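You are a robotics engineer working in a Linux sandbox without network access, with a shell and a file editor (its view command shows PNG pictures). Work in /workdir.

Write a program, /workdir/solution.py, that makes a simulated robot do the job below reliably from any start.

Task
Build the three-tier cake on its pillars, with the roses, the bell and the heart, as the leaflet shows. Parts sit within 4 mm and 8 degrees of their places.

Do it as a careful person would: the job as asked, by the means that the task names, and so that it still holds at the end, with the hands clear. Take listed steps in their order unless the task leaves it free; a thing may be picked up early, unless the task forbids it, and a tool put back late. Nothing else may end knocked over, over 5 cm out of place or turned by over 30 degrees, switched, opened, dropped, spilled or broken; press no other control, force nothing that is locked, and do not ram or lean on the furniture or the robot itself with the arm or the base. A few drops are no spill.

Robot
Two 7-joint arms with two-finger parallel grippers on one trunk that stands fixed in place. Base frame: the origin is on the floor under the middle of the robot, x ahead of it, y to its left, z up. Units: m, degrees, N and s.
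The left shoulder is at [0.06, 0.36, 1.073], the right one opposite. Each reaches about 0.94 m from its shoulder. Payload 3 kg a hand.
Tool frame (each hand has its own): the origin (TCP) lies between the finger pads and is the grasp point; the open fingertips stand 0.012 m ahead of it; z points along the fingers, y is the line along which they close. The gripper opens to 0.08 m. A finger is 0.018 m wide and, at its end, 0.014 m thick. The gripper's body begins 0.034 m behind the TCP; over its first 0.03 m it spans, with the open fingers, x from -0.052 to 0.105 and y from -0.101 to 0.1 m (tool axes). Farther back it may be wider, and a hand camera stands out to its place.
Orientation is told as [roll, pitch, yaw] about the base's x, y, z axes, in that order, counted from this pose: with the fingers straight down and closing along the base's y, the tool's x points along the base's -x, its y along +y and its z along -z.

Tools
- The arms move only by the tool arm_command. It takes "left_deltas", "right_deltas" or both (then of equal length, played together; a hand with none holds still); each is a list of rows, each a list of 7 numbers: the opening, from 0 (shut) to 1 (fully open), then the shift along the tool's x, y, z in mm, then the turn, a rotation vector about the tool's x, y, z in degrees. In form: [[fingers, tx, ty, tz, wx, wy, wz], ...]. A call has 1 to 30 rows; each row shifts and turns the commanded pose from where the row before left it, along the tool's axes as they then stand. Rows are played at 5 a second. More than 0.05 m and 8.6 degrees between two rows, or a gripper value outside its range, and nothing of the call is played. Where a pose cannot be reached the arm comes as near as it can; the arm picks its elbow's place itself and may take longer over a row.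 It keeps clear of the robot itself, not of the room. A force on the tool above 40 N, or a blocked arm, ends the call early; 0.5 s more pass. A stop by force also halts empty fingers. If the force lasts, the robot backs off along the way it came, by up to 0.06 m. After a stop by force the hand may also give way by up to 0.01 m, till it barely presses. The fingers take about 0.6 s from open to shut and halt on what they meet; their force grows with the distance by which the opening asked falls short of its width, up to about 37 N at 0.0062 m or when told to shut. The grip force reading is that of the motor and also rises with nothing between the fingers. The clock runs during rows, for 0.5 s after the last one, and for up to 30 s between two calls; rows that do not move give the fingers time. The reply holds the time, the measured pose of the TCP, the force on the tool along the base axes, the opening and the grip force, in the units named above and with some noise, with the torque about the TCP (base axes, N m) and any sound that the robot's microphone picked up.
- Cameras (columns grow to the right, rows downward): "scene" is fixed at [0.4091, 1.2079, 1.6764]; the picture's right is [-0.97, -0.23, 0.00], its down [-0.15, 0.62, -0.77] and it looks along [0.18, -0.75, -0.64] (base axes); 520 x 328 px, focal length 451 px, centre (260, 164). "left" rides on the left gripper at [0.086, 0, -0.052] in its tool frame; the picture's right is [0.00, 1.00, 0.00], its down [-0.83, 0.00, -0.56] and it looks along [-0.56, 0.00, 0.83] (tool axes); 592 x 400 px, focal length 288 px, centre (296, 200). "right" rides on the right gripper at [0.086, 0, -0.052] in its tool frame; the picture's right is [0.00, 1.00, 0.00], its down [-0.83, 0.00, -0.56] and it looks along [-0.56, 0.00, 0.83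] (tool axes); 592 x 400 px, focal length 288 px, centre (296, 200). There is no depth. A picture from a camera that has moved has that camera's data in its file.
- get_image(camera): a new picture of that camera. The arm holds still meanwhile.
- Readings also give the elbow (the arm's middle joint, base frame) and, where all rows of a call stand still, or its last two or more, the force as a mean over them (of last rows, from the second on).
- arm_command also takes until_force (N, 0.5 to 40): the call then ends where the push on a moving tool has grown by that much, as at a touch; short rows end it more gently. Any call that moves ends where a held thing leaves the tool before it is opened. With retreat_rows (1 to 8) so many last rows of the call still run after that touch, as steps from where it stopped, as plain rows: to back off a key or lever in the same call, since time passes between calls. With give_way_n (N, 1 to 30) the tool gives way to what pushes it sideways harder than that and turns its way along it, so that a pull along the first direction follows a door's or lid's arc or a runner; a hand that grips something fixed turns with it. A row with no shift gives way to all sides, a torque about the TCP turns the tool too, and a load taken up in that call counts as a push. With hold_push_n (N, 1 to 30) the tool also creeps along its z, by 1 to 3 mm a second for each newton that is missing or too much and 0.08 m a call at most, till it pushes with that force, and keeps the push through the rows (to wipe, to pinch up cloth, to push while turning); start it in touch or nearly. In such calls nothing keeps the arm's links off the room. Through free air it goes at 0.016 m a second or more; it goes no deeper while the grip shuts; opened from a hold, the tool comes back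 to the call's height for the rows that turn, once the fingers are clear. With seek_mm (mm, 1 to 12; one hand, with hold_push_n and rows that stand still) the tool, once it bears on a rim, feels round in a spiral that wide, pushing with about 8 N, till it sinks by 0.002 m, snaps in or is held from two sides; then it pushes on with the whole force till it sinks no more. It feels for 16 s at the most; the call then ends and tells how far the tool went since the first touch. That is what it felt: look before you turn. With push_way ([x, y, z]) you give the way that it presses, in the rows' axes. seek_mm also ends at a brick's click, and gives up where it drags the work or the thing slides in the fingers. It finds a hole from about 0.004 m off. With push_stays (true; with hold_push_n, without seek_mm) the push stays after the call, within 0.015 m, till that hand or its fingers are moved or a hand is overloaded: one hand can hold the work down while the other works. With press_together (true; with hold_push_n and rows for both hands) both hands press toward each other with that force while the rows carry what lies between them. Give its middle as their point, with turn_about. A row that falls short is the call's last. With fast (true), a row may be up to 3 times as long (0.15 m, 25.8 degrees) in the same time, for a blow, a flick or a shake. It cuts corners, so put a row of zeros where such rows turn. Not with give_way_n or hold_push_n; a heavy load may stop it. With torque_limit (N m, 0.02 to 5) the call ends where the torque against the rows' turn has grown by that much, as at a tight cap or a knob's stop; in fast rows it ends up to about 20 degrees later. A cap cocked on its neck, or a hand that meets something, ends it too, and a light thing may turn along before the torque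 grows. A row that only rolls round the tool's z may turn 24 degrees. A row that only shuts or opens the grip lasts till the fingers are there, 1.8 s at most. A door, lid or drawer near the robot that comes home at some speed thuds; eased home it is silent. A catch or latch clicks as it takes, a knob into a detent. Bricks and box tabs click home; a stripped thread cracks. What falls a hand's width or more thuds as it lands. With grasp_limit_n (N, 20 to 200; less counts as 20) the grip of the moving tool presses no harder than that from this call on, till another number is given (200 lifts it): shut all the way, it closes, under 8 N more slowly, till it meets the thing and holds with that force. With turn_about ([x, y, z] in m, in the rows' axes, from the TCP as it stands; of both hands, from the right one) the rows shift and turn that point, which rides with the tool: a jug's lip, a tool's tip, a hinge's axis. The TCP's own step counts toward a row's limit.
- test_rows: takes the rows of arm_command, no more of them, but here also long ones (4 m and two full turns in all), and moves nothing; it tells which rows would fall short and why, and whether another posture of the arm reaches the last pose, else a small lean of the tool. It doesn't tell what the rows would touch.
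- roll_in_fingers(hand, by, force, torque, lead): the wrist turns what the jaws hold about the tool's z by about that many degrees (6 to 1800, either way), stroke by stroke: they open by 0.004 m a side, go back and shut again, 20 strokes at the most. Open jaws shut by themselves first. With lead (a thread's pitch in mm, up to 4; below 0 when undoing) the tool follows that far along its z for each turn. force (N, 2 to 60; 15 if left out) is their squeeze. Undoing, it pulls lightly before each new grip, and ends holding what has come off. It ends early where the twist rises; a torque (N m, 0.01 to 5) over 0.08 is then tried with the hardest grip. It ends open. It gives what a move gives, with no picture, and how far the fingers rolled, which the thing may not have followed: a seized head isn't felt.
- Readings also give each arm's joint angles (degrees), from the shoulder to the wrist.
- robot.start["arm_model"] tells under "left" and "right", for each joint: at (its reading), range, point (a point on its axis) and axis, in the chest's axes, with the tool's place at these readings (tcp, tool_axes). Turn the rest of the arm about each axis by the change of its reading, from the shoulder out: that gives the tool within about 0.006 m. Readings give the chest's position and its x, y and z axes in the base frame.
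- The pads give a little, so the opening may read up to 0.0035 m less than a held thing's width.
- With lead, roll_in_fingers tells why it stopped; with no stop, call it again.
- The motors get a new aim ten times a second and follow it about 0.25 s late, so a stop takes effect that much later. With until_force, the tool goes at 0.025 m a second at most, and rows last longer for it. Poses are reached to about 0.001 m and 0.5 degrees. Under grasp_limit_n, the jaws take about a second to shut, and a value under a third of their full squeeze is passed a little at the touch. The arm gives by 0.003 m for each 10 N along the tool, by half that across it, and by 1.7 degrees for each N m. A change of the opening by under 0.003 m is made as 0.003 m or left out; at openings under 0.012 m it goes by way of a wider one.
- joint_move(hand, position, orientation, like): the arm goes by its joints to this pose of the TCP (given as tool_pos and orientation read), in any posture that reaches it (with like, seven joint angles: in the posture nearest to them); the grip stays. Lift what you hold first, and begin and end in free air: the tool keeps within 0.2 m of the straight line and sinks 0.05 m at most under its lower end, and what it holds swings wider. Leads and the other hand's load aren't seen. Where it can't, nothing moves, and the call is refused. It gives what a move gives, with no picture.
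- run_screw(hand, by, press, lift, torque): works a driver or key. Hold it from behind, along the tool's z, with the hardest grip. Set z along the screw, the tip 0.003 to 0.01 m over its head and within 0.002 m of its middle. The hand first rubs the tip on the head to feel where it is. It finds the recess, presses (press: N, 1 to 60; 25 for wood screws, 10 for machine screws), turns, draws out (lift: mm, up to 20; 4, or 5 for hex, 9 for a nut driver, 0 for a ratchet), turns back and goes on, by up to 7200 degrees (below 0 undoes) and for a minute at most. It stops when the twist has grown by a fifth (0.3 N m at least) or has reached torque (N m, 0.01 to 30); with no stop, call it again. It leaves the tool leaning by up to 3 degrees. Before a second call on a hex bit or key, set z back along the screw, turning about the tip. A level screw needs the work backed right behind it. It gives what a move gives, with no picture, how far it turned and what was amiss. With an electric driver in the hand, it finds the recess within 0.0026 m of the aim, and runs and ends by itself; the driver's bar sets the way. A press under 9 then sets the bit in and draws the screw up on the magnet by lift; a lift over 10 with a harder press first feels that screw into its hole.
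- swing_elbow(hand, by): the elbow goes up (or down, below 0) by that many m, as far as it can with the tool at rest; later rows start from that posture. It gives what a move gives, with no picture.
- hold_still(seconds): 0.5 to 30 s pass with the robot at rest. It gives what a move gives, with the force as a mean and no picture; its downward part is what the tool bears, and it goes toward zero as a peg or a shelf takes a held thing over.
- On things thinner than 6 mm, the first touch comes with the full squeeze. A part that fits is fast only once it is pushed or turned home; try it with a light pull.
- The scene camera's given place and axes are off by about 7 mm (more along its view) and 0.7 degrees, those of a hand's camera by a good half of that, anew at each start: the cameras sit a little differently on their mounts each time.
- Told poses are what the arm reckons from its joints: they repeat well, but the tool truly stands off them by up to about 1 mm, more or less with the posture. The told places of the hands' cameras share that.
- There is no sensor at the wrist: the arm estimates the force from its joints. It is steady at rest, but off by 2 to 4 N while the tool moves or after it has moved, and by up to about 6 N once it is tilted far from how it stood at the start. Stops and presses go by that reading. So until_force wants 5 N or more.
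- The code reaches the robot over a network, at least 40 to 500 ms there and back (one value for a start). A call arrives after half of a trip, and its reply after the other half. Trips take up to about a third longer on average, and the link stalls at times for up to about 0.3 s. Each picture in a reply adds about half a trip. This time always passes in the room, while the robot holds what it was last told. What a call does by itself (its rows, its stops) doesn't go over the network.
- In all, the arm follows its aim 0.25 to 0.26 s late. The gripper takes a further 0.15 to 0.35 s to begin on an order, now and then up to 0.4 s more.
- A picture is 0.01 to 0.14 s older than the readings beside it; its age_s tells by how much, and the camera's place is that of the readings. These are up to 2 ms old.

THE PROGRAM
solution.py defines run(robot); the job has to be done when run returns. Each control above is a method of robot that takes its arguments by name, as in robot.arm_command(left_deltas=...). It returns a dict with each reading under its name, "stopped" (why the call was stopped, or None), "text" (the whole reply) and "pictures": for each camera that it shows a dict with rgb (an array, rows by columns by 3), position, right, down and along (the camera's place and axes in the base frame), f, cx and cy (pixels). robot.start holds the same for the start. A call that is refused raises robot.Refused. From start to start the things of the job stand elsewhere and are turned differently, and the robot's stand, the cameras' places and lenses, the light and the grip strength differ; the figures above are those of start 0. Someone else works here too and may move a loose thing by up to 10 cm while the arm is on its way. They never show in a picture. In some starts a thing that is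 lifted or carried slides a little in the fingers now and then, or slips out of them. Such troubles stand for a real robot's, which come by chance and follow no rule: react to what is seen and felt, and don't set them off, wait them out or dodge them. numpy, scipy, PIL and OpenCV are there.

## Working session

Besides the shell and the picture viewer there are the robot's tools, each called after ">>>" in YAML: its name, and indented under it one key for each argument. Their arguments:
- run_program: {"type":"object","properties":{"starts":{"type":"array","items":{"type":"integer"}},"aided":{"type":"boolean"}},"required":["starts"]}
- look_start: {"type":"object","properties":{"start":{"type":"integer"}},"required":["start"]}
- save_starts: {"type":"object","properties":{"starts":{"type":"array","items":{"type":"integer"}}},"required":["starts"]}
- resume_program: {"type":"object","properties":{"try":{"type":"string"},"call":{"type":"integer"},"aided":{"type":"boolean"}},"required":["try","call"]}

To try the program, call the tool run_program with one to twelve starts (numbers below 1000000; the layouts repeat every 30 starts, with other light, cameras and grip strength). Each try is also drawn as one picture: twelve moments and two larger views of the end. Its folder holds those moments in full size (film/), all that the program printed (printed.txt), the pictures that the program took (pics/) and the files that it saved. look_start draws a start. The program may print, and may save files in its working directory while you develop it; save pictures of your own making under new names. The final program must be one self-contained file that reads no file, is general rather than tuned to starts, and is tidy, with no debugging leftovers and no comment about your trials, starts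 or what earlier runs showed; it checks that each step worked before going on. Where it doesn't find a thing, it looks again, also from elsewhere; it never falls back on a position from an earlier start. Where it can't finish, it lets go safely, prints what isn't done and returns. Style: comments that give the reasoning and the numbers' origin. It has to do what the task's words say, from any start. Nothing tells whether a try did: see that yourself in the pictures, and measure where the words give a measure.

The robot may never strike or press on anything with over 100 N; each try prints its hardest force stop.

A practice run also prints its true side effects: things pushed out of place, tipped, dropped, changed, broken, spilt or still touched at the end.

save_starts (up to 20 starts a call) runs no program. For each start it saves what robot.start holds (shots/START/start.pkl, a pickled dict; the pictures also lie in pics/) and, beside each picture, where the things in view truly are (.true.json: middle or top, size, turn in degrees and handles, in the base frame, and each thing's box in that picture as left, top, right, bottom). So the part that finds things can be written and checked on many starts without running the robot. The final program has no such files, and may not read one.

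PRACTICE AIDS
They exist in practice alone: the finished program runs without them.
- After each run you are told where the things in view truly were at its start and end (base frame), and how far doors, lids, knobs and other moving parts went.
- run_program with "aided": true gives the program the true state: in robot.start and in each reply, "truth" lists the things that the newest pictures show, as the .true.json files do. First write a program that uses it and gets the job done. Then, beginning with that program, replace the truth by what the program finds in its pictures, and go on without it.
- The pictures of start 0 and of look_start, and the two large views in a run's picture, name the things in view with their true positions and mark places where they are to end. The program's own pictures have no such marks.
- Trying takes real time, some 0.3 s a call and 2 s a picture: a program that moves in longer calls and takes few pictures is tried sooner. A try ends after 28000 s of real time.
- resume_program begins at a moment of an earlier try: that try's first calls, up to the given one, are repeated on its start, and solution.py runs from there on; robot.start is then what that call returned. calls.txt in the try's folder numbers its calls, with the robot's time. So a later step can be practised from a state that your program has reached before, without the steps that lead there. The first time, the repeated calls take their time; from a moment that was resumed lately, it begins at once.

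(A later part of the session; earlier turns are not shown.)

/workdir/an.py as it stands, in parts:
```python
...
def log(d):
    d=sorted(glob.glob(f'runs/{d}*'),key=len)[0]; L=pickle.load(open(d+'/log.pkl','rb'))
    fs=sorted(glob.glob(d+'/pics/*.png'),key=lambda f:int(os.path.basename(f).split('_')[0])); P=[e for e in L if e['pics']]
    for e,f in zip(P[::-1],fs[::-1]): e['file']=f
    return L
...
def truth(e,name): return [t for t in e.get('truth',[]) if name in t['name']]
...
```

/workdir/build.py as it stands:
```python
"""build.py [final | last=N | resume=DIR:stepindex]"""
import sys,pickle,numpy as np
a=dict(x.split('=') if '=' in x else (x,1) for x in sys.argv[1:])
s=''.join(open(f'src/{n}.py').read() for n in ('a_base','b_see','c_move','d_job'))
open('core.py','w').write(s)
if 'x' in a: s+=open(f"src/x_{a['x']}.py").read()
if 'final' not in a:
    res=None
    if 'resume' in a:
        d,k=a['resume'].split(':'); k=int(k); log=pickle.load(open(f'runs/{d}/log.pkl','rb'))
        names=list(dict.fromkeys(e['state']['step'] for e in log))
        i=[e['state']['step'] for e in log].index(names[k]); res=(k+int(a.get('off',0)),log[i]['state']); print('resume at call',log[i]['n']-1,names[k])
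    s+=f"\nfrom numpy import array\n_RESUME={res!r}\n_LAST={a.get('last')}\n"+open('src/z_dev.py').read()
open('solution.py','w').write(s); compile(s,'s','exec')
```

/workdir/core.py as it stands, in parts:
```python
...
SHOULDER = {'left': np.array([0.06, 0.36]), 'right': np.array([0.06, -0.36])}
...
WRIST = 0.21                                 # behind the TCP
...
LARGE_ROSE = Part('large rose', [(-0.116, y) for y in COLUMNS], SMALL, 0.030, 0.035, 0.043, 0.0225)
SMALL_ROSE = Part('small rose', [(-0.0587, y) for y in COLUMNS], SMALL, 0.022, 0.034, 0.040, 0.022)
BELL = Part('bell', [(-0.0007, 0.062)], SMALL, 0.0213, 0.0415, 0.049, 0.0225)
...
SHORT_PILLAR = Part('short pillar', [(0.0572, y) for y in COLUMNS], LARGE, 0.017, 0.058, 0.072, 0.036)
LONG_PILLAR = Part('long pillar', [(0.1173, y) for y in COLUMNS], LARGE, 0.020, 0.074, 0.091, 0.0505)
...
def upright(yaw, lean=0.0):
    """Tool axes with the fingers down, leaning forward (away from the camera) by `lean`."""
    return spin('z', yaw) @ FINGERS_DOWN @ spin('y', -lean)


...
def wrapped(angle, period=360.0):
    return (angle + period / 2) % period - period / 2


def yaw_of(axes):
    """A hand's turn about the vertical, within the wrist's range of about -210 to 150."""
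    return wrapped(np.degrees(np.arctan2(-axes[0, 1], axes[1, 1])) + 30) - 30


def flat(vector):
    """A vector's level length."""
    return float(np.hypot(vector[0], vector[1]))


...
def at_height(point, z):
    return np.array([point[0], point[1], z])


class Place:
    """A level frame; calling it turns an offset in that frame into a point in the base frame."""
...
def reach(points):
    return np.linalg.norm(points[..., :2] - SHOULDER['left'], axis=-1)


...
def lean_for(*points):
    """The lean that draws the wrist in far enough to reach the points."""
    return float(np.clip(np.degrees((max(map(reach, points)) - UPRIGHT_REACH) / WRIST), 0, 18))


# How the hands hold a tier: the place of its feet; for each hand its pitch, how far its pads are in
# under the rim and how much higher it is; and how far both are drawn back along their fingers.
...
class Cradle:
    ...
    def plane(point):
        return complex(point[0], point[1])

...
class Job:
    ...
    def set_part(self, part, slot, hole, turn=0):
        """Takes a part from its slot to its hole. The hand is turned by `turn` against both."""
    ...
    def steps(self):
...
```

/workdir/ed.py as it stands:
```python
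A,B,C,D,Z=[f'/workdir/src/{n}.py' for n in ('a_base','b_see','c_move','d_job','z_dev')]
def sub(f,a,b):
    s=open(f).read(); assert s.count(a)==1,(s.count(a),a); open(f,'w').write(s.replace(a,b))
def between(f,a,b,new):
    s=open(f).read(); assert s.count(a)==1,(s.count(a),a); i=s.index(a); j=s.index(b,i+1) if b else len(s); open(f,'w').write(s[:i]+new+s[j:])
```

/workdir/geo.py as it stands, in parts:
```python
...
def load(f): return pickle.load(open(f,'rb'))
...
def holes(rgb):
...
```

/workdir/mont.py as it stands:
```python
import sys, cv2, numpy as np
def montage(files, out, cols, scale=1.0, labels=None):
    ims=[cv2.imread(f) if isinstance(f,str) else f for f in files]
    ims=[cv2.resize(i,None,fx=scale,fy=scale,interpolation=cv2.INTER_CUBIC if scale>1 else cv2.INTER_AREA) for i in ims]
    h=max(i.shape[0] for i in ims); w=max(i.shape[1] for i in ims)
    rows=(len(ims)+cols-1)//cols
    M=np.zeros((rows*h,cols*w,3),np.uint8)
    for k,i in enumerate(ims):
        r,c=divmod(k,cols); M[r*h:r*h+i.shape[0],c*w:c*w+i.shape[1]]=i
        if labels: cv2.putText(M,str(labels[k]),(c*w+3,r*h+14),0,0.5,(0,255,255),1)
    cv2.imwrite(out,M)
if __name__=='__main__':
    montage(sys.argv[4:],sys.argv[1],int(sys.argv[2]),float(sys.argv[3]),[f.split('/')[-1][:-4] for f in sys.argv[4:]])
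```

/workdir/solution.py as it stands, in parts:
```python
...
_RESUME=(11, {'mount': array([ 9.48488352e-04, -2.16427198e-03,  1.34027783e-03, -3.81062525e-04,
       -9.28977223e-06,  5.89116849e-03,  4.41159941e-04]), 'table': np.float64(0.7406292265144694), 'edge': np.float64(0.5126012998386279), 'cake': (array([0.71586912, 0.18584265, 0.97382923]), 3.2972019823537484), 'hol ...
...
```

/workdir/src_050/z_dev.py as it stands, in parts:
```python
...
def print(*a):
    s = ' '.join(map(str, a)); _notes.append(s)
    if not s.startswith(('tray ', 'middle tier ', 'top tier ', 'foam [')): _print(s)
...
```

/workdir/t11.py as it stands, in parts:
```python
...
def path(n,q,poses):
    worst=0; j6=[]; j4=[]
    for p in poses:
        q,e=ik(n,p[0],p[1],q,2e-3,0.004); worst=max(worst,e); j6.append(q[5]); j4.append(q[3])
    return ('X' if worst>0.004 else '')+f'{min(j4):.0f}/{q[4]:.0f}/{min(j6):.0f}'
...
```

```bash
cd /workdir && sed -n 290,515p src/d_job.py
```

```text
            self.travel(bed(*hole, HOVER) - axes @ tip, axes)
            view = self.look()
            if left.is_empty():
                raise Slipped(f'the {part.name} has slipped out')
            holes = find_holes(view, bed(*hole), 0.014)
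            if not len(holes) or have_moved(find_holes(view, bed.at, pattern[:, 0].max() + 0.01), bed.points(pattern)):
                find_again()
                continue
            off = find_tip(view, left.at + left.axes @ tip, part.hole, aside)
            mouth = holes[0, :3] - axes @ (tip + 0.002 * np.array([*nudge, 0])) - off
            left.move((at_height(mouth, left.at[2]), axes))
            if self.enter(part, mouth, axes):
                self.let_go(part)
                if not self.stands_in(part, holes[0, :3], depth):
                    raise Slipped(f'the {part.name} is not in its hole')
                return
            print(f'The {part.name} has missed its hole and is aimed again.')
            left.shift(0.015 * UP, step=0.006)
        raise Trouble(f'the {part.name} did not go into its hole')

    def has_fallen_in(self, part, bed, hole, depth, turn, lean):
        """Whether a lost part has dropped straight into this hole: it must be seen and felt there."""
        point, axes = bed(*hole, max(part.grip - depth, 0.015)), upright(bed.yaw + turn, lean)
        over = point + UP * (part.top - part.grip + 0.03)
        self.left.opening, self.hanging = part.width + 0.018, 0.012
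        self.travel(over, axes)
        if not self.stands_in(part, bed(*hole), depth):
            return False
        self.travel(over, axes)
        felt = self.shut_on(part, point, axes)
        self.let_go(part)
        return felt

    def set_part(self, part, slot, hole, turn=0):
        """Takes a part from its slot to its hole. The hand is turned by `turn` against both."""
        lean, lost_at = lean_for(self.foam(*slot), self.cake(*hole)), None
        self.waiting.remove((part, slot))
        for _ in range(5):
            try:
                if lost_at is not None:
                    if self.has_fallen_in(part, self.cake, hole, part.depth, turn, lean):
                        break
                    if not self.has_fallen_in(part, self.foam, slot, FOAM_DEPTH, turn, lean):
                        self.fetch(part, lost_at, slot, turn, lean)
                    lost_at = None
                tip = self.take(part, slot, turn + self.twists.get(slot, 0), lean)
                try:
                    self.insert(part, tip, hole, turn, lean)
                    break
                except Slipped:
                    raise
                except Trouble as trouble:
                    print(f'It goes back for a new grip: {trouble}.')
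                    self.insert(part, tip, slot, turn, lean, in_foam=True)
            except Slipped as slip:
                print(f'It is looked for: {slip}.')
                lost_at = self.left.at
        else:
            raise Trouble(f'the {part.name} could not be set')
        self.built.append((hole, self.cake.at[2] + part.top - part.depth, part.width / 2))

    def set_roses(self, part):
        # A rose is not quite round. Turned by 15 degrees the pads lie flat on it, so it can't roll.
        for slot, hole in zip(part.slots, self.holes[4:8, :2]):
            self.set_part(part, slot, hole, -15)

    def set_long_pillars(self):
        # Far holes first, so the camera never hangs over a pillar; and the pillar nearest to the
        # cake first, as the hand's body reaches over the cake while taking it. For the farthest
        # pillars the hand turns, so that it leans straight away from the shoulder.
        for slot, hole, turn in zip(LONG_PILLAR.slots, self.holes[:4, :2], (0, 0, -30, -30)):
            self.set_part(LONG_PILLAR, slot, hole, turn)

    def set_short_pillars(self):
        # Only along its diagonal is there room for the fingers between the small roses. Turned to
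        # the right, the hand's body points at the cake, so then it takes the pillars far from it.
        for index, hole, turn in zip((3, 0, 1, 2), self.holes[:4, :2], (-45, 45, 45, -45)):
            self.set_part(SHORT_PILLAR, SHORT_PILLAR.slots[index], hole, turn)

    # ---- a part that has fallen ----

    def blocks(self):
        """What is known to stand about: the wide things that a part may lie on, and the small parts."""
        posts = [Block(Place(at_height(self.cake(*place), top), 0), 0, radius) for place, top, radius in self.built]
        wide = [Block(Place([self.edge + 1, 0, self.table], 0), 1, 0), Block(self.foam, FOAM_HALF, 0),
                Block(self.tray.raised(RISER + MIDDLE.height - TRAY_RIM), TRAY_HALF, 0)]
        small = [Block(Place(self.foam(*slot, part.top - FOAM_DEPTH), self.foam.yaw),
                       (0, OUTLINE[part.name][:, 1].max() - part.width / 2), part.width / 2)
                 for part, slot in self.waiting]
        return wide + [post for post in posts if post.radius > 0.02], \
            small + [post for post in posts if post.radius <= 0.02]

    def sight_fallen(self, part, around, half, yaws, ruled_out):
        """Looks at a square of the table from several sides, and finds what looks most like the part."""
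        views, height = [], max(self.table + 0.18, self.cake.at[2] + 0.075)
        for yaw in yaws:
            self.travel(within_reach(at_height(around - 0.04 * heading(yaw), height)), upright(yaw))
            views.append(self.look())
        wide, small = self.blocks()
        floor = Place(around, 0).points(list(product(np.arange(-half, half, 0.003), repeat=2)))
        floor[:, 2] = relief(wide, floor, 0.006)    # a head may hang over an edge
        # Beyond the hand's reach stands the leaflet, whose drawings look like the parts.
        free = (floor[:, 2] > relief(small + ruled_out, floor, 0.008)) & (reach(floor) < LEANING_REACH)
        if not free.any():
            return Fallen(around, UP, 0)
        fallen = find_fallen(part, views, floor[free])
        fallen.head[2] = max(fallen.head[2], relief(wide, fallen.head) + 0.0045)    # the heart lies lowest
        return fallen

    def search(self, part, around, ruled_out):
        """Looks for a lying part about a point, then all round the cake. Each find is judged again
        from other sides."""
        finds = []
        with suppress(Trouble):    # the part may hide the cake's marks
            self.check_cake()
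        for middle in (around, self.foam.at, self.cake(-0.1, 0.05), self.cake(0.08, -0.12)):
            guess = self.sight_fallen(part, middle, 0.15, (0, 55, -55), ruled_out)
            if guess.score > 0.9 * FAINT:
                finds.append(self.sight_fallen(part, guess.head, 0.02, (25, -25, -85, 85), ruled_out))
                if finds[-1].score > PLAIN:
                    break
        if not any(fallen.score > FAINT for fallen in finds):
            raise Trouble(f'the {part.name} was not found where the fingers can get at it')
        return max(finds, key=lambda fallen: fallen.score)

    def pick_up(self, part, fallen, pick):
        """Takes up a lying part. Returns its head and stem in the tool's frame, or None."""
        left = self.left
        left.opening = pick.width + 0.012
        self.travel(pick.at + 0.045 * UP, pick.axes)
        left.settle((pick.at + 0.03 * UP, pick.axes))
        left.feel((pick.at, pick.axes), 0.003, 5)
        left.pinch(pick.width)
        held = left.axes.T @ (fallen.head - left.at), left.axes.T @ fallen.stem
        self.hanging = part.top
        left.play(left.rows([(left.at + 0.06 * UP, left.axes)], 0.008))
        return None if left.is_empty() else held

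    def bare_spot(self):
        """A place on the table before the cake, which neither the foam nor the tray ever covers."""
        return np.array([self.edge + 0.05, self.cake.at[1] - 0.06, self.table])

    def lay_down(self, part, pick, head, stem):
        """Lays the held part on the bare table, with its stem as level as may be."""
        left, blocks = self.left, sum(self.blocks(), [])
        spot = self.bare_spot() + UP * OUTLINE[part.name][:, 1].max()
        at, axes, _ = min(clear_poses(spot, head, 0, pick.width + 0.012, blocks),
                          key=lambda pose: abs(pose[1][2] @ stem) + 60 * pose[2])
        self.travel(at + 0.03 * UP, axes)
        left.feel((at, axes), 0.003, 5)
        left.grip(pick.width + 0.012)
        self.hanging = 0.012
        left.shift(0.05 * UP, step=0.015)
        return spot

    def hold_out(self, part, head, stem):
        """Offers the held part's stem, pointing straight up, to the right hand; says if the arm can."""
        axes = frame(UP, heading(-90)) @ frame(stem, UP).T
        self.park()
        try:
            self.left.swing((HANDOVER - UP * (OUTLINE[part.name][4, 0] - part.depth + STEM_GRIP) - axes @ head, axes),
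                            [0, 0, 30, 135, 90, 55, -30])
        except Trouble:
            return False
        return True

    def regrip(self, part, lean):
        """The right hand holds the part by its stem while the left one takes it anew, from its top.

        The right hand slants down by 25 degrees. It rolls over, which points the head at the left
        one. That grips crosswise, so each pair of pads squares the part in one direction. Returns
        the tip's place in the left tool's frame, or None if the right hand did not find the stem.
        """
        left, right = self.left, self.right
        held_at = part.depth - STEM_GRIP
        stem_width = 2 * OUTLINE[part.name][0, 1]
        taking = slanted(90, 25)
        giving = taking @ spin('z', 180)
        upward = giving @ taking.T @ -UP    # from the tip to the head, after the roll
        crosswise = slanted(-90, 40) @ spin('z', 90) @ spin('y', -lean)
        grip = part.grip + 0.003    # on the safe side of the heart's thick neck
        right.opening = stem_width + 0.025
        right.swing((HANDOVER - 0.08 * taking[:, 2], taking), [60, -5, -25, 138, 94, 46, 52])
        try:
            for deeper in (0, 0.012, -0.012):    # the part may have rolled when it was taken up
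                right.grip(stem_width + 0.025)
                right.feel((HANDOVER + deeper * heading(90), taking), 0.005)
                right.pinch(stem_width)
                if not right.is_empty():
                    break
            else:
                return None
            left.grip(left.width + 0.016)
            left.shift(-0.08 * left.axes[:, 2])
            right.move((HANDOVER, taking @ spin('z', -90)), (HANDOVER, giving))
            left.opening = part.width + 0.018
            point = HANDOVER + (grip - held_at) * upward
            left.move((point + 0.08 * upward, crosswise))
            left.feel((point, crosswise), 0.005)
            left.pinch(part.width)
            return left.axes.T @ (right.at - held_at * upward - left.at)
        finally:
            right.grip(stem_width + 0.025)
            right.shift(-0.08 * right.axes[:, 2])
            right.swing((RIGHT_PARK, upright(0)), right.first_posture)
            self.park()

    def fetch(self, part, around, slot, turn, lean):
        """Finds a part that has fallen near a point and stands it in its slot again. One that can't
        be handed over as it was taken up is first laid on the bare table."""
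        missed, ruled_out = [], []
        for _ in range(8):
            self.left.grip(FULL_OPENING)
            self.hanging = 0.012
            fallen = self.search(part, around, ruled_out)
            around, pick = fallen.head, plan_pick(part, fallen, sum(self.blocks(), []), missed)
            held = pick and self.pick_up(part, fallen, pick)
            if held:
                tip = self.regrip(part, lean) if pick.handy and self.hold_out(part, *held) else None
                if tip is not None:
                    self.insert(part, tip, slot, turn, lean, in_foam=True)
                    return
                around = self.lay_down(part, pick, *held)
            elif pick and (fallen.score > PLAIN or not any(flat(old.at - around) < 0.02 for old in missed)):
                missed.append(pick)
            else:
```

```bash
cd /workdir && python3 - <<'E'
from an import *
import sys,core; sys.modules['solution']=core
for d in ('048_start16','049_start16'):
    L=log(d); prev=None
    print(d,len(L))
    for e in L:
        c=e['state'].get('cake')
        if c is not None:
            k=(tuple(np.round(c[0],2)),round(c[1]/3))
            if k!=prev: print(' ',e['n'],e['state']['step'],c[0].round(3),round(c[1]),e['stack'][:4]); prev=k
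L=log('049_start16')
for e in L[-62:-30]:
    print(e['n'],e['call'],e['stack'][:4],np.round(e['left_tool_pos'],3) if 'left_tool_pos' in e else '',np.round(e.get('left_orientation',0)),np.round(e.get('left_joint angles',0)),(e.get('stopped') or '')[:100])
E
```

```text
048_start16 559
  6 finding the bottom tier [0.744 0.19  0.806] 7 ['move', 'survey', 'g', 'g']
  121 the bell [0.841 0.195 0.807] 9 ['move', 'travel', 'insert', '_dropping']
049_start16 335
  1 the long pillars [0.841 0.195 0.807] 9 ['move', 'travel', 'locate', 'locate_foam']
  118 the middle tier [0.841 0.195 0.894] 9 ['go', 'centre', 'set_tier', 'set_middle_tier']
  137 the small roses [0.841 0.195 0.894] 9 ['move', 'travel', 'locate', 'locate_foam']
274 get_image ['look', 'grasp', 'take', 'set_part']  0 0 
275 arm_command ['move', 'shut_on', 'grasp', 'take'] [ 0.636 -0.004  0.837] [ -0. -15.  48.] [ 48.  41. -15.  98.  -7.  41.  90.] 
276 arm_command ['feel', 'shut_on', 'grasp', 'take'] [ 0.636 -0.004  0.801] [  0. -15.  47.] [ 48.  45. -15.  97.  -7.  38.  90.] 
277 arm_command ['move', 'shut_on', 'grasp', 'take'] [ 0.635 -0.004  0.802] [  0. -15.  47.] [ 48.  44. -15.  97.  -7.  38.  90.] 
278 arm_command ['grip', 'pinch', 'shut_on', 'grasp'] [ 0.635 -0.004  0.802] [  0. -15.  47.] [ 48.  45. -15.  97.  -7.  38.  90.] 
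279 arm_command ['take', 'set_part', 'set_short_pillars', 'g'] [ 0.635 -0.003  0.853] [  0. -15.  47.] [ 48.  39. -15.  98.  -8.  43.  89.] 
280 get_image ['look', 'take', 'set_part', 'set_short_pillars']  0 0 
281 arm_command ['move', 'travel', 'insert', 'set_part'] [0.847 0.162 1.027] [ -0. -15.  53.] [ 22.  64. -17.  27.   1.  84.  68.] 
282 arm_command ['park', 'travel', 'insert', 'set_part'] [0.846 0.162 1.033] [ -0. -15.  53.] [ 22.  65. -16.  25.   1.  86.  68.] 
283 arm_command ['move', 'travel', 'insert', 'set_part'] [ 0.635 -0.004  0.854] [ -0. -14.  47.] [ 47.  39. -14.  98.  -9.  43.  90.] 
284 get_image ['look', 'insert', 'set_part', 'set_short_pillars']  0 0 
285 arm_command ['move', 'insert', 'set_part', 'set_short_pillars'] [ 0.636 -0.004  0.854] [  0. -14.  47.] [ 47.  39. -14.  98.  -9.  43.  89.] 
286 arm_command ['move', 'settle', 'enter', 'insert'] [ 0.636 -0.004  0.822] [ -0. -15.  48.] [ 47.  42. -14.  97.  -9.  40.  91.] 
287 arm_command ['move', 'settle', 'enter', 'insert'] [ 0.636 -0.004  0.822] [ -0. -15.  47.] [ 47.  42. -14.  97.  -9.  40.  90.] 
288 arm_command ['enter', 'insert', 'set_part', 'set_short_pillars'] [ 0.635 -0.004  0.803] [  0. -14.  47.] [ 46.  44. -13.  96.  -8.  39.  90.] stopped in row 24 (left hand): the force on the tool changed by as much as was asked; the commanded 
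289 arm_command ['enter', 'insert', 'set_part', 'set_short_pillars'] [ 0.635 -0.005  0.802] [  0. -14.  47.] [ 46.  44. -13.  96.  -8.  39.  90.] stopped in row 4 (left hand): the force on the tool changed by as much as was asked; the commanded p
290 arm_command ['grip', 'let_go', 'insert', 'set_part'] [ 0.635 -0.005  0.802] [  0. -14.  47.] [ 46.  44. -13.  96.  -8.  39.  90.] 
291 arm_command ['move', 'shift', 'let_go', 'insert'] [ 0.634 -0.006  0.846] [  0. -14.  47.] [ 47.  40. -14.  98.  -9.  43.  90.] 
292 get_image ['look', 'stands_in', 'insert', 'set_part']  0 0 
293 arm_command ['move', 'travel', 'locate', 'locate_foam'] [ 0.522 -0.102  0.909] [-0. -0.  2.] [ 44.  29.   1. 103.  -1.  48.  48.] 
294 get_image ['look', 'locate', 'locate_foam', 'take']  0 0 
295 arm_command ['move', 'grasp', 'take', 'set_part'] [ 0.636 -0.004  0.871] [  0. -15.  47.] [ 48.  37. -15.  98.  -8.  45.  89.] 
296 get_image ['look', 'grasp', 'take', 'set_part']  0 0 
297 arm_command ['move', 'shut_on', 'grasp', 'take'] [ 0.636 -0.003  0.836] [ -0. -15.  47.] [ 48.  41. -15.  98.  -8.  41.  89.] 
298 arm_command ['feel', 'shut_on', 'grasp', 'take'] [ 0.636 -0.004  0.802] [ -0. -15.  48.] [ 48.  45. -15.  97.  -7.  38.  90.] 
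299 arm_command ['grip', 'pinch', 'shut_on', 'grasp'] [ 0.636 -0.004  0.802] [ -0. -15.  48.] [ 48.  45. -15.  97.  -7.  38.  90.] 
300 arm_command ['take', 'set_part', 'set_short_pillars', 'g'] [ 0.636 -0.003  0.853] [ -0. -15.  48.] [ 48.  39. -15.  98.  -8.  42.  90.] 
301 get_image ['look', 'take', 'set_part', 'set_short_pillars']  0 0 
302 arm_command ['move', 'travel', 'insert', 'set_part'] [0.844 0.158 1.027] [  0. -15.  53.] [ 22.  65. -16.  24.   1.  86.  68.] 
303 arm_command ['park', 'travel', 'insert', 'set_part'] [0.843 0.158 1.033] [  0. -15.  53.] [ 22.  63. -16.  28.   1.  85.  68.] 
304 arm_command ['move', 'travel', 'insert', 'set_part'] [ 0.637 -0.003  0.853] [ -0. -15.  47.] [ 47.  39. -14.  98.  -9.  43.  90.] 
305 get_image ['look', 'insert', 'set_part', 'set_short_pillars']  0 0 
```

```bash
cd /workdir && python3 - <<'E'
from an import *
import sys,core,re; sys.modules['solution']=core
import glob
n=0
for d in sorted(glob.glob('runs/0[2-5]*')):
    if not os.path.exists(d+'/log.pkl'): continue
    try: L=pickle.load(open(d+'/log.pkl','rb'))
    except Exception as x: continue
    cs=[(e['n'],e['state'].get('step'),e['state'].get('cake')) for e in L if 'state' in e and e['state'].get('cake') is not None]
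    if not cs or len(L)<150: continue
    n+=1
    mv=[(b[0],b[1],np.round(a[2][0][:2],3).tolist(),np.round(b[2][0][:2]-a[2][0][:2],3).tolist(),round(b[2][1]-a[2][1])) for a,b in zip(cs,cs[1:]) if flat(b[2][0]-a[2][0])>0.012]
    if mv: print(d,mv)
print(n)
xs=pickle.load(open('lay.pkl','rb')); print(type(xs)); 
E
python3 - <<'E'
import json,glob,numpy as np
r=[]
for f in sorted(glob.glob('/workdir/shots/*/pics/*scene.true.json')):
    t=json.load(open(f)); t=t if isinstance(t,list) else t.get('things',t)
    for x in t:
        if 'bottom' in x['name']: r.append(x['centre'])
r=np.array(r); print(len(r),r.min(0),r.max(0))
E
```

```text
runs/048_start16 [(121, 'the bell', [0.742, 0.186], [0.098, 0.008], 1)]
99
<class 'list'>
30 [0.712 0.182 0.773] [0.765 0.235 0.773]
```

```bash
cd /workdir && python3 - <<'E'
from an import *
import sys,core,re; sys.modules['solution']=core
import glob
for d in sorted(glob.glob('runs/0[2-5]*')):
    if not os.path.exists(d+'/log.pkl'): continue
    try: L=pickle.load(open(d+'/log.pkl','rb'))
    except Exception as x: continue
    if len(L)<150: continue
    for key,skip in (('foam',('finding','drawing','putting')),('tray',('finding','the middle','the top','putting'))):
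        cs=[(e['n'],e['state'].get('step'),e['state'].get(key)) for e in L if 'state' in e and e['state'].get(key) is not None]
        mv=[(b[0],b[1],np.round(a[2][0][:2],3).tolist(),np.round(b[2][0][:2]-a[2][0][:2],3).tolist(),round(b[2][1]-a[2][1])) for a,b in zip(cs,cs[1:]) if flat(b[2][0]-a[2][0])>0.02 and not str(a[1]).startswith(skip) and not str(b[1]).startswith(skip)]
        if mv: print(d,key,mv)
L=log('048_start16')
for e in L[100:122]: print(e['n'],e['call'],e['stack'][:4],np.round(e['left_tool_pos'],3) if 'left_tool_pos' in e else '',np.round(e.get('left_force',0)),[np.round(t['centre'],3).tolist() for t in truth(e,'bottom')],(e.get('stopped') or '')[:60])
E
grep -il "moved\|someone" runs/*/notes.txt runs/*/printed.txt 2>/dev/null | head
```

```text
runs/040_start14 foam [(34, 'foam', [0.729, -0.066], [-0.11, 0.032], 0)]
runs/040_start7 foam [(28, 'foam', [0.727, -0.1], [-0.026, -0.024], 4), (35, 'foam', [0.701, -0.124], [-0.126, 0.024], 0)]
runs/042_start0 foam [(30, 'foam', [0.72, -0.103], [-0.118, 0.028], 0)]
runs/045_start0 foam [(31, 'foam', [0.72, -0.103], [-0.114, 0.028], 0)]
101 arm_command ['enter', 'insert', '_dropping', 'fetch'] [ 0.579 -0.036  0.792] [ 0. -2.  4.] [[0.841, 0.195, 0.773]] 
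102 arm_command ['grip', 'let_go', 'insert', '_dropping'] [ 0.579 -0.036  0.792] [ 1. -2. -0.] [[0.841, 0.195, 0.773]] 
103 arm_command ['move', 'shift', 'let_go', 'insert'] [ 0.579 -0.036  0.828] [ 2. -2.  0.] [[0.841, 0.195, 0.773]] 
104 get_image ['look', 'stands_in', 'insert', '_dropping']  0 [[0.841, 0.195, 0.773]] 
105 arm_command ['move', 'travel', 'locate', 'locate_foam'] [ 0.523 -0.101  0.91 ] [ 1. -0.  0.] [[0.841, 0.195, 0.773]] 
106 get_image ['look', 'locate', 'locate_foam', 'take']  0 [[0.841, 0.195, 0.773]] 
107 arm_command ['move', 'grasp', 'take', 'set_part'] [ 0.578 -0.038  0.87 ] [ 2. -0. -1.] [[0.841, 0.195, 0.773]] 
108 get_image ['look', 'grasp', 'take', 'set_part']  0 [[0.841, 0.195, 0.773]] 
109 arm_command ['move', 'shut_on', 'grasp', 'take'] [ 0.579 -0.038  0.813] [ 1. -0.  0.] [[0.841, 0.195, 0.773]] 
110 arm_command ['feel', 'shut_on', 'grasp', 'take'] [ 0.578 -0.039  0.786] [ 1.  0. -1.] [[0.841, 0.195, 0.773]] 
111 arm_command ['move', 'shut_on', 'grasp', 'take'] [ 0.578 -0.037  0.786] [ 1.  0. -2.] [[0.841, 0.195, 0.773]] 
112 arm_command ['grip', 'pinch', 'shut_on', 'grasp'] [ 0.578 -0.037  0.785] [ 1.  0. -2.] [[0.841, 0.195, 0.773]] 
113 arm_command ['take', 'set_part', '_set', 'g'] [ 0.578 -0.038  0.837] [ 2. -0. -1.] [[0.841, 0.195, 0.773]] 
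114 get_image ['look', 'take', 'set_part', '_set']  0 [[0.841, 0.195, 0.773]] 
115 arm_command ['move', 'travel', 'insert', '_dropping'] [0.741 0.188 0.885] [ 1. -1. -1.] [[0.841, 0.195, 0.773]] 
116 get_image ['look', 'insert', '_dropping', 'set_part']  0 [[0.841, 0.195, 0.773]] 
117 arm_command ['move', 'travel', 'locate', 'check_cake'] [0.718 0.184 0.967] [ 2. -1. -1.] [[0.841, 0.195, 0.773]] 
118 get_image ['look', 'locate', 'check_cake', 'insert']  0 [[0.841, 0.195, 0.773]] 
119 arm_command ['move', 'travel', 'locate', 'check_cake'] [0.816 0.19  0.968] [ 1. -0.  2.] [[0.841, 0.195, 0.773]] 
120 get_image ['look', 'locate', 'check_cake', 'insert']  0 [[0.841, 0.195, 0.773]] 
121 arm_command ['move', 'travel', 'insert', '_dropping'] [0.84  0.197 0.883] [ 1. -0. -1.] [[0.841, 0.195, 0.773]] 
122 get_image ['look', 'insert', '_dropping', 'set_part']  0 [[0.841, 0.195, 0.773]] 
runs/019_start0/printed.txt
runs/025_start0/printed.txt
runs/029_start0/printed.txt
runs/033_start12/printed.txt
runs/037_start43/printed.txt
```

```bash
cd /workdir && python3 - <<'E'
from an import *
import sys,core,re; sys.modules['solution']=core
L=log('048_start16'); prev=None
for i,e in enumerate(L[:104]):
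    t=truth(e,'bottom')
    if t:
        k=np.round(t[0]['centre'],3).tolist()
        if k!=prev:
            print('---',i,k,t[0]['yaw']); 
            for f in L[max(0,i-4):i+1]: print(f['n'],f['call'],f['stack'][:4],np.round(f['left_tool_pos'],3) if 'left_tool_pos' in f else '',np.round(f['right_tool_pos'],3) if 'right_tool_pos' in f else '',np.round(f.get('left_force',0)),(f.get('stopped') or '')[:60])
        prev=k
E
grep -i "moved\|someone" runs/033_start12/printed.txt runs/037_start43/printed.txt | cut -c1-200 | head -4; sed -n 30,75p runs/048_start16/calls.txt | cut -c1-120
```

```text
--- 0 [0.742, 0.186, 0.773] -83.0
1 arm_command ['move', 'survey', 'g', 'g'] [0.487 0.218 1.058] [ 0.351 -0.449  1.1  ] [-0. -1.  0.] 
--- 44 [0.802, 0.192, 0.773] -82.0
41 arm_command ['grip', 'pinch', 'shut_on', 'grasp'] [ 0.578 -0.037  0.786] [ 0.351 -0.449  1.1  ] [1. 0. 1.] 
42 arm_command ['take', 'set_part', '_set', 'g'] [ 0.578 -0.038  0.837] [ 0.351 -0.449  1.1  ] [ 0. -0. -1.] 
43 get_image ['look', 'take', 'set_part', '_set']   0 
44 arm_command ['_dropping', 'set_part', '_set', 'g'] [0.672 0.091 0.923] [ 0.351 -0.449  1.1  ] [ 1. -0. -0.] 
45 arm_command ['move', 'travel', 'has_fallen_in', 'set_part'] [0.742 0.186 0.863] [ 0.351 -0.449  1.1  ] [ 1. -0.  0.] 
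--- 45 [0.816, 0.193, 0.773] -82.0
42 arm_command ['take', 'set_part', '_set', 'g'] [ 0.578 -0.038  0.837] [ 0.351 -0.449  1.1  ] [ 0. -0. -1.] 
43 get_image ['look', 'take', 'set_part', '_set']   0 
44 arm_command ['_dropping', 'set_part', '_set', 'g'] [0.672 0.091 0.923] [ 0.351 -0.449  1.1  ] [ 1. -0. -0.] 
45 arm_command ['move', 'travel', 'has_fallen_in', 'set_part'] [0.742 0.186 0.863] [ 0.351 -0.449  1.1  ] [ 1. -0.  0.] 
46 get_image ['look', 'stands_in', 'has_fallen_in', 'set_part']   0 
--- 46 [0.841, 0.195, 0.773] -81.0
43 get_image ['look', 'take', 'set_part', '_set']   0 
44 arm_command ['_dropping', 'set_part', '_set', 'g'] [0.672 0.091 0.923] [ 0.351 -0.449  1.1  ] [ 1. -0. -0.] 
45 arm_command ['move', 'travel', 'has_fallen_in', 'set_part'] [0.742 0.186 0.863] [ 0.351 -0.449  1.1  ] [ 1. -0.  0.] 
46 get_image ['look', 'stands_in', 'has_fallen_in', 'set_part']   0 
47 arm_command ['move', 'travel', 'has_fallen_in', 'set_part'] [0.742 0.186 0.863] [ 0.351 -0.449  1.1  ] [ 1. -0. -1.] 
runs/033_start12/printed.txt:Stopped: it found no way there; nothing moved. Not done: the middle tier, the small roses, the short pillars, the top tier, the heart, putting the tray back, putting the f
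runs/037_start43/printed.txt:foam has moved
30 46.2 s arm_command
31 47.6 s arm_command
32 49.0 s arm_command
33 50.8 s arm_command
34 51.1 s get_image
35 52.4 s arm_command
36 52.7 s get_image
37 54.6 s arm_command
38 54.9 s get_image
39 56.2 s arm_command
40 58.1 s arm_command
41 59.9 s arm_command
42 62.0 s arm_command
43 62.3 s get_image
44 64.7 s arm_command
45 66.5 s arm_command
46 66.8 s get_image
47 67.9 s arm_command
48 68.9 s arm_command
49 70.9 s arm_command
50 72.8 s arm_command
51 74.2 s arm_command
52 75.5 s arm_command
53 78.3 s arm_command
54 78.6 s get_image
55 79.9 s arm_command
56 80.1 s get_image
57 81.4 s arm_command
58 83.3 s arm_command
59 85.1 s arm_command
60 85.3 s get_image
61 87.6 s arm_command
62 87.8 s get_image
63 91.5 s arm_command
64 91.7 s get_image
65 102.0 s arm_command
66 102.2 s get_image
67 104.5 s arm_command
68 104.7 s get_image
69 107.2 s arm_command
70 107.4 s get_image
71 112.8 s arm_command
72 113.1 s get_image
73 128.2 s arm_command
74 129.2 s arm_command
75 130.1 s arm_command
```

```bash
cd /workdir && grep -n "lean_for\|SHOULDER" src/*.py; head -3 runs/049_start16/calls.txt; tail -2 runs/049_start16/calls.txt; wc -l runs/049_start16/calls.txt; cat src/z_dev.py; python3 - <<'E'
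from an import *
import sys,core; sys.modules['solution']=core
L=log('049_start16')
p=None
for e in L:
    if e['state']['step']!=p: p=e['state']['step']; print(e['n'],p)
L=log('048_start16')
for e in L:
    if e['state']['step']!=p: p=e['state']['step']; print(e['n'],p)
E
```

```text
src/a_base.py:27:SHOULDER = {'left': np.array([0.06, 0.36]), 'right': np.array([0.06, -0.36])}
src/c_move.py:113:    return np.linalg.norm(points[..., :2] - SHOULDER['left'], axis=-1)
src/c_move.py:118:    return at_height(SHOULDER['left'] + (point[:2] - SHOULDER['left']) * min(1, UPRIGHT_REACH / reach(point)),
src/c_move.py:122:def lean_for(*points):
src/c_move.py:274:        far = abs(centre + turn * plane(LONG_PILLAR.slots[-1]) - plane(SHOULDER['left']))
src/d_job.py:158:            held = self.grasp(LARGE_ROSE, slot, 0, lean_for(start(*slot)))
src/d_job.py:325:        lean, lost_at = lean_for(self.foam(*slot), self.cake(*hole)), None
src/x_drop.py:5:    lean = lean_for(self.foam(*slot), self.cake(*hole))
src/x_pivot.py:7:    tip = self.take(part, slot, 0, lean_for(self.foam(*slot)))
1 2.6 s arm_command
2 4.4 s arm_command
3 4.6 s get_image
743 1377.9 s arm_command
744 1379.7 s joint_move
744 runs/049_start16/calls.txt


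# ======== development hooks ========
import pickle as _pk, sys as _sys, traceback as _tb
_run = run
_print = print; _notes = []
def print(*a):
    s = ' '.join(map(str, a)); _notes.append(s)
    if not s.startswith(('tray ', 'middle tier ', 'top tier ', 'foam [')): _print(s)
class _Spy:
    def __init__(s, robot):
        s._r = robot; s.start = robot.start; s.Refused = robot.Refused; s.log = []; s.n = 0; s.job = None
    def __getattr__(s, name):
        f = getattr(s._r, name)
        def call(**kw):
            s.n += 1
            fr = _sys._getframe(1); st = []
            while fr and fr.f_code.co_name != 'run':
                if fr.f_code.co_name not in ('<lambda>', 'play', 'call'): st.append(f'{fr.f_code.co_name}')
                fr = fr.f_back
            rep = f(**kw); j = s.job
            e = {k: v for k, v in rep.items() if k != 'pictures'}
            e.update(n=s.n, call=name, stack=st, kw=kw, pics={c: {k: v for k, v in p.items() if k != 'rgb'} for c, p in rep.get('pictures', {}).items()})
            if j:
                e['state'] = {k: ((v.at, v.yaw) if isinstance(v, Place) else v) for k, v in vars(j).items() if isinstance(v, (Place, float, np.ndarray, str, int))}
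                e['hand'] = (j.left.at, j.left.axes, j.left.width)
                fr = _sys._getframe(1); e['loc'] = {}
                while fr and fr.f_code.co_name != 'run':
                    if 'cradle' in fr.f_locals: c = fr.f_locals['cradle']; e['cradle'] = (tuple(c.hold), c.aims)
                    for k in ('part', 'slot', 'hole', 'tier', 'lean'):
                        if k in fr.f_locals and k not in e['loc']:
                            v = fr.f_locals[k]; e['loc'][k] = v.name if hasattr(v, 'name') else v
                    fr = fr.f_back
            s.log.append(e)
            if rep.get('stopped') and 'feel' not in st and 'enter' not in st: print(' ', s.n, st[1:3], e.get('loc', {}).get('part', ''), rep['stopped'][:70], np.round(rep.get('left_force', 0)))
            return rep
        return call
_init = Job.__init__
def _newinit(s, robot):
    _init(s, robot); robot.job = s
Job.__init__ = _newinit
_steps = Job.steps
def _newsteps(s):
    steps = _steps(s)
    if _RESUME:
        for k, v in _RESUME[1].items(): setattr(s, k, Place(*v) if isinstance(v, tuple) else v)
        s.holes = BOTTOM_HOLES if s.holes[0, 0] > 0.03 else MIDDLE_HOLES
        s.left.opening = min(s.left.width, 0.08); s.left.first_posture = [6, 7, 5, 120, 0, 53, 11]; s.right.first_posture = [6, -20, 7, 137, 3, 62, 11]
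        steps = steps[_RESUME[0]:]
    def wrap(name, f):
        def g():
            s.step = name
            f()
        return name, g
    return [wrap(*x) for x in steps[:_LAST]]
Job.steps = _newsteps
def run(robot):
    spy = _Spy(robot)
    try: _run(spy)
    except Exception: print(_tb.format_exc()[-900:])
    open('notes.txt', 'w').write('\n'.join(_notes))
    _pk.dump(spy.log, open('log.pkl', 'wb')); print('calls', spy.n)
1 the long pillars
73 the middle tier
137 the small roses
213 the short pillars
1 finding the bottom tier
24 drawing the foam nearer
35 the bell
130 the large roses
410 the long pillars
```

```bash
cd /workdir && cp -r src src_052 && python3 - <<'E'
from ed import *
sub(A,"""SHOULDER = {'left': np.array([0.06, 0.36]), 'right': np.array([0.06, -0.36])}
UPRIGHT_REACH = 0.775                        # from a shoulder with the fingers down, 25 mm to spare
""","""SHOULDER = np.array([0.06, 0.36, 1.073])     # the left one
UPRIGHT_REACH = 0.775                        # from there to the wrist, with 25 mm to spare
""")
sub(C,"points[..., :2] - SHOULDER['left'], axis","points[..., :2] - SHOULDER[:2], axis")
sub(C,"""    return at_height(SHOULDER['left'] + (point[:2] - SHOULDER['left']) * min(1, UPRIGHT_REACH / reach(point)),
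                     point[2])
""","""    return at_height(SHOULDER + (point - SHOULDER) * min(1, UPRIGHT_REACH / reach(point)), point[2])
""")
sub(C,"plane(SHOULDER['left'])","plane(SHOULDER)")
between(C,"def lean_for(","# How the hands hold a tier",'''def lean_for(bed, hole, turn, most=18):
    """The least lean that keeps the wrist in reach while the hand, turned by `turn` against the cake or
    the foam, carries a part 0.13 m over a hole. Beyond 18 degrees the camera comes down among the parts."""
    for lean in range(most):
        if np.linalg.norm(bed(*hole, 0.13) - WRIST * upright(bed.yaw + turn, lean)[:, 2] - SHOULDER) < UPRIGHT_REACH:
            return lean
    return most


''')
sub(D,"lean_for(start(*slot))","lean_for(start, slot, 0)")
sub(D,"""        lean, lost_at = lean_for(self.foam(*slot), self.cake(*hole)), None
        self.waiting.remove((part, slot))
        for _ in range(5):
""","""        self.waiting.remove((part, slot))
        lost_at, most = None, 18 if self.waiting else 30    # the last part has none around it
        for _ in range(5):
            lean = max(lean_for(self.foam, slot, turn, most), lean_for(self.cake, hole, turn, most))
""")
sub(D,"""        # the right, the hand's body points at the cake, so then it takes the pillars far from it.
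        for index, hole, turn in zip((3, 0, 1, 2), self.holes[:4, :2], (-45, 45, 45, -45)):
            self.set_part(SHORT_PILLAR, SHORT_PILLAR.slots[index], hole, turn)
""","""        # the right, the hand's body points at the cake, so then it takes the pillars far from it.
        # Turned to the left it gains little by leaning, so for a hole far away it stays straight.
        for index, hole, turn in zip((3, 0, 1, 2), self.holes[:4, :2], (-45, 45, 45, -45)):
            too_far = turn > 0 and lean_for(self.cake, hole, turn) > 12
            self.set_part(SHORT_PILLAR, SHORT_PILLAR.slots[index], hole, 0 if too_far else turn)
""")
sub(Z,"        steps = steps[_RESUME[0]:]\n","""        steps = steps[_RESUME[0]:]
        for k, p in ((2, BELL), (3, LARGE_ROSE), (4, LONG_PILLAR), (6, SMALL_ROSE), (7, SHORT_PILLAR)):
            if _RESUME[0] > k: s.waiting = [w for w in s.waiting if w[0] is not p]
""")
E
awk 'length>120' src/[a-d]_*.py; python3 build.py resume=049_start16:3 off=4; python3 - <<'E'
from an import *
import sys,core; sys.modules['solution']=core
# how the leans differ from those of the last batch
import collections
df=collections.defaultdict(list)
for s in range(84,96):
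    L=log(f'050_start{s}'); seen=set()
    for e in L:
        l=e.get('loc',{})
        if e['stack'][:1]==['look'] and 'take' in e['stack'] and 'hole' in l and 'lean' in l and 'locate' not in e['stack']:
            k=(l['part'],tuple(l['slot']))
            if k in seen: continue
            seen.add(k)
            foam,cake=Place(*e['state']['foam']),Place(*e['state']['cake'])
            turn=wrapped(yaw_of(e['hand'][1])-foam.yaw); turn=min((0,-15,-30,45,-45,-90),key=lambda t:abs(t-turn))
            most=30 if l['part']=='heart' else 18
            new=max(lean_for(foam,l['slot'],turn,most),lean_for(cake,l['hole'],turn,most))
            df[(l['part'],l['slot'][1],turn)].append((round(l['lean']),new))
for k,v in df.items():
    if any(a or b for a,b in v): print(k,v)
E
```

```text
resume at call 212 the short pillars
('large rose', 0.093, -15) [(0, 0), (6, 7), (0, 0), (3, 4), (0, 0), (0, 0), (0, 0), (0, 0), (0, 0), (3, 5), (0, 0), (1, 2)]
('long pillar', 0.031, 0) [(0, 0), (1, 2), (0, 0), (0, 0), (0, 0), (0, 0), (0, 1), (0, 0), (0, 0), (0, 1), (0, 0), (0, 0)]
('long pillar', -0.031, -30) [(4, 5), (9, 10), (6, 7), (6, 7), (5, 6), (7, 7), (10, 10), (7, 8), (6, 7), (8, 9), (7, 8), (7, 8)]
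('long pillar', -0.093, -30) [(16, 18), (18, 18), (18, 18), (16, 17), (16, 18), (17, 18), (18, 18), (18, 18), (16, 18), (17, 18), (17, 18), (18, 18)]
('small rose', 0.093, -15) [(0, 0), (0, 5), (0, 0), (0, 1), (0, 0), (0, 0), (0, 0), (0, 0), (0, 0), (0, 2), (0, 0), (0, 0)]
('short pillar', -0.093, -45) [(6, 6), (4, 5), (6, 7), (4, 4), (5, 6), (4, 5), (7, 8), (10, 11), (4, 5), (4, 4), (4, 5), (7, 7)]
```

>>> resume_program:
  try: "049_start16"
  call: 621

```text
start 16: the program ran to its end; ended at 1378 s after 112 calls; force stops 0; side effects: none; picture: runs/053_start16/film.png
truly, at the start (base frame, m): bottom cake tier middle [0.742, 0.186, 0.773], turned -83.0 degrees; middle cake tier middle [0.685, 0.586, 0.794], turned -80.0 degrees; top cake tier middle [0.836, 0.512, 0.792], turned -80.0 degrees; large sugar rose middle [0.609, -0.046, 0.766], turned -88.0 degrees; small sugar rose middle [0.666, -0.044, 0.764], turned -88.0 degrees; short pillar middle [0.782, -0.041, 0.78], turned -88.0 degrees; long pillar middle [0.842, -0.039, 0.789], turned -88.0 degrees; large sugar rose middle [0.611, -0.108, 0.766], turned -88.0 degrees; small sugar rose middle [0.668, -0.106, 0.764], turned -88.0 degrees; short pillar middle [0.784, -0.103, 0.78], turned -88.0 degrees; long pillar middle [0.844, -0.101, 0.789], turned -88.0 degrees; large sugar rose middle [0.613, -0.17, 0.766], turned -88.0 degrees; small sugar rose middle [0.67, -0.168, 0.764], turned -88.0 degrees; short pillar middle [0.786, -0.164, 0.78], turned -88.0 degrees; long pillar middle [0.846, -0.163, 0.789], turned -88.0 degrees; large sugar rose middle [0.615, -0.232, 0.766], turned -88.0 degrees
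truly, at the end (base frame, m): bottom cake tier middle [0.841, 0.195, 0.773], turned -81.0 degrees; middle cake tier middle [0.842, 0.196, 0.868], turned -82.0 degrees; top cake tier middle [0.811, 0.408, 0.764], turned 95.0 degrees; small sugar rose middle [0.889, 0.202, 0.893], turned -82.0 degrees; short pillar middle [0.868, 0.176, 0.895], turned -81.0 degrees; large sugar rose middle [0.83, 0.266, 0.806], turned -80.0 degrees; small sugar rose middle [0.835, 0.243, 0.893], turned -109.0 degrees; short pillar middle [0.814, 0.216, 0.895], turned -82.0 degrees; small sugar rose middle [0.849, 0.149, 0.893], turned -82.0 degrees; short pillar middle [0.821, 0.169, 0.895], turned -81.0 degrees; long pillar middle [0.8, 0.225, 0.802], turned -82.0 degrees; large sugar rose middle [0.77, 0.184, 0.806], turned -82.0 degrees; small sugar rose middle [0.794, 0.188, 0.893], turned -83.0 degrees; short pillar middle [0.861, 0.221, 0.895], turned -71.0 degrees; heart topper middle [0.585, -0.163, 0.78], turned -88.0 degrees; cake leaflet middle [1.074, -0.007, 0.873], turned -93.0 degrees
Stopped: row 1 steps farther than a row can; nothing moved. Not done: the top tier, the heart, putting the tray back, putting the foam back, taking the hand away
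calls 112
```

```bash
cd /workdir && python3 - <<'E'
from an import *
import sys,core; sys.modules['solution']=core
L=log('053_start16')
for e in L:
    if e['state']['step']=='the top tier' and e['call']!='get_image':
        print(e['n'],e['stack'][:3],np.round(e['left_tool_pos'],3),np.round(e['right_tool_pos'],3),np.round(e['right_joint angles']).astype(int),[np.round(a[0],3).tolist() for a in e['cradle'][1]] if 'cradle' in e else '',(e.get('stopped') or '')[:80])
print(L[-3]['text'][-600:])
E
```

```text
74 ['move', 'travel', 'locate'] [0.494 0.276 1.021] [ 0.35 -0.45  1.1 ] [ -6 -48  -9 155  -7  72 -10]  
76 ['move', 'travel', 'move_tray'] [0.453 0.249 0.785] [ 0.35 -0.45  1.1 ] [ -6 -48  -9 155  -7  72 -10]  
77 ['feel', 'move_tray', 'bring_tray'] [0.454 0.25  0.758] [ 0.35 -0.45  1.1 ] [ -6 -48  -9 155  -7  72 -10]  
78 ['grip', 'move_tray', 'bring_tray'] [0.454 0.249 0.758] [ 0.35 -0.45  1.1 ] [ -6 -48  -9 155  -7  72 -10]  
79 ['slide', 'move_tray', 'bring_tray'] [0.444 0.408 0.759] [ 0.35 -0.45  1.1 ] [ -6 -48  -9 155  -7  72 -10]  
80 ['slide', 'move_tray', 'bring_tray'] [0.465 0.419 0.758] [ 0.35 -0.45  1.1 ] [ -6 -48  -9 155  -7  72 -10]  
81 ['grip', 'move_tray', 'bring_tray'] [0.465 0.42  0.759] [ 0.35 -0.45  1.1 ] [ -6 -48  -9 155  -7  72 -10]  
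82 ['move', 'shift', 'move_tray'] [0.465 0.42  0.789] [ 0.35 -0.45  1.1 ] [ -6 -48  -9 155  -7  72 -10]  
83 ['move', 'travel', 'locate'] [0.502 0.387 1.023] [ 0.35 -0.45  1.1 ] [ -6 -48  -9 155  -7  72 -10]  
85 ['move', 'travel', 'locate'] [0.816 0.193 1.055] [ 0.35 -0.45  1.1 ] [ -6 -48  -9 155  -7  72 -10]  
87 ['move', 'travel', 'locate'] [0.613 0.209 0.885] [ 0.35 -0.45  1.1 ] [ -6 -48  -9 155  -7  72 -10]  
89 ['move', 'travel', 'reach_for'] [0.665 0.293 1.   ] [ 0.35 -0.45  1.1 ] [ -6 -48  -9 155  -7  72 -10] [[0.665, 0.293, 0.897], [0.509, 0.198, 0.903]] 
90 ['swing', 'reach_for', 'set_tier'] [0.665 0.293 0.897] [ 0.35 -0.45  1.1 ] [ -6 -48  -9 155  -7  72 -10] [[0.665, 0.293, 0.897], [0.509, 0.198, 0.903]] 
91 ['move', 'reach_for', 'set_tier'] [0.665 0.293 0.897] [ 0.4   -0.101  1.049] [ 11 -21  25 142  10  57  29] [[0.665, 0.293, 0.897], [0.509, 0.198, 0.903]] 
92 ['swing', 'reach_for', 'set_tier'] [0.665 0.293 0.897] [0.509 0.197 0.903] [ 39  34  14 104 -85  30 -75] [[0.665, 0.293, 0.897], [0.509, 0.198, 0.903]] 
94 ['go', 'take_up', 'set_tier'] [0.665 0.293 0.814] [0.509 0.197 0.821] [ 42  43  11  99 -94  29 -64] [[0.665, 0.293, 0.897], [0.509, 0.198, 0.903]] 
95 ['go', 'take_up', 'set_tier'] [0.636 0.263 0.778] [0.545 0.209 0.78 ] [ 41  53  10  89 -94  27 -67] [[0.665, 0.293, 0.815], [0.509, 0.198, 0.821]] 
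97 ['go', 'take_up', 'set_tier'] [0.622 0.249 0.762] [0.562 0.214 0.762] [ 41  57  10  84 -93  27 -69] [[0.636, 0.263, 0.779], [0.545, 0.208, 0.781]] 
98 ['go', 'take_up', 'set_tier'] [0.62  0.247 0.762] [0.565 0.214 0.763] [ 41  58  10  83 -93  27 -69] [[0.623, 0.25, 0.762], [0.561, 0.213, 0.762]] 
100 ['go', 'take_up', 'set_tier'] [0.62  0.247 0.773] [0.566 0.214 0.773] [ 41  56  10  84 -93  27 -70] [[0.62, 0.247, 0.762], [0.566, 0.214, 0.762]] 
102 ['go', 'take_up', 'set_tier'] [0.619 0.245 0.784] [0.568 0.214 0.784] [  44   55    7   85 -104   29  -57] [[0.62, 0.247, 0.773], [0.566, 0.214, 0.773]] 
103 ['go', 'take_up', 'set_tier'] [0.617 0.243 0.784] [0.569 0.215 0.784] [  44   55    7   85 -104   29  -57] [[0.619, 0.246, 0.784], [0.567, 0.215, 0.784]] 
104 ['go', 'take_up', 'set_tier'] [0.617 0.244 0.835] [0.57  0.216 0.833] [  49   49    3   90 -118   37  -42] [[0.618, 0.244, 0.784], [0.569, 0.215, 0.784]] 
107 ['go', 'set_tier', 'set_top_tier'] [0.617 0.243 0.958] [0.57  0.216 0.956] [  48   35    4   96 -108   34  -54] [[0.617, 0.243, 0.834], [0.571, 0.216, 0.834]] 
108 ['go', 'set_tier', 'set_top_tier'] [0.729 0.236 0.958] [0.699 0.191 0.957] [  29   55   11   61 -142   -1  -49] [[0.617, 0.243, 0.957], [0.571, 0.216, 0.957]] 
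109 ['go', 'set_tier', 'set_top_tier'] [0.825 0.225 0.957] [0.808 0.172 0.956] [   6   99   91   45  -70   23 -209] [[0.728, 0.235, 0.957], [0.699, 0.191, 0.957]] 
111 ['park', 'give_up'] [0.479 0.297 1.099] [0.808 0.173 0.956] [   6   99   91   44  -70   23 -209]  
112 ['swing', 'park', 'give_up'] [0.48 0.3  1.1 ] [0.808 0.173 0.957] [   6   99   91   44  -70   23 -209]  
 -3.9, -1.2]
right_wrist_torque: [-0.11, -0.29, 0.0]
right_width: 0.0796
right_grasp_force: 0.1
right_joint angles: [6.0, 98.7, 90.7, 44.6, -70.5, 22.8, -209.4]
right_elbow: [0.3619, -0.2452, 1.0259]
right hand out of reach, approached as far as the arm can: row 21 (row 21: joint 2, 7 at its end (1 is at the shoulder); short by 0.005 m and 1.0 degrees)
left joints allow a turn about the tool's z of: [310.0, -50.0]
right joints allow a turn about the tool's z of: [360.0, 0.0]
chest position: [-0.0001, -0.0003, 1.0728]
chest axes: [[1.0, -0.0001, 0.0], [0.0001, 1.0, 0.0001], [0.0, -0.0001, 1.0]]
```

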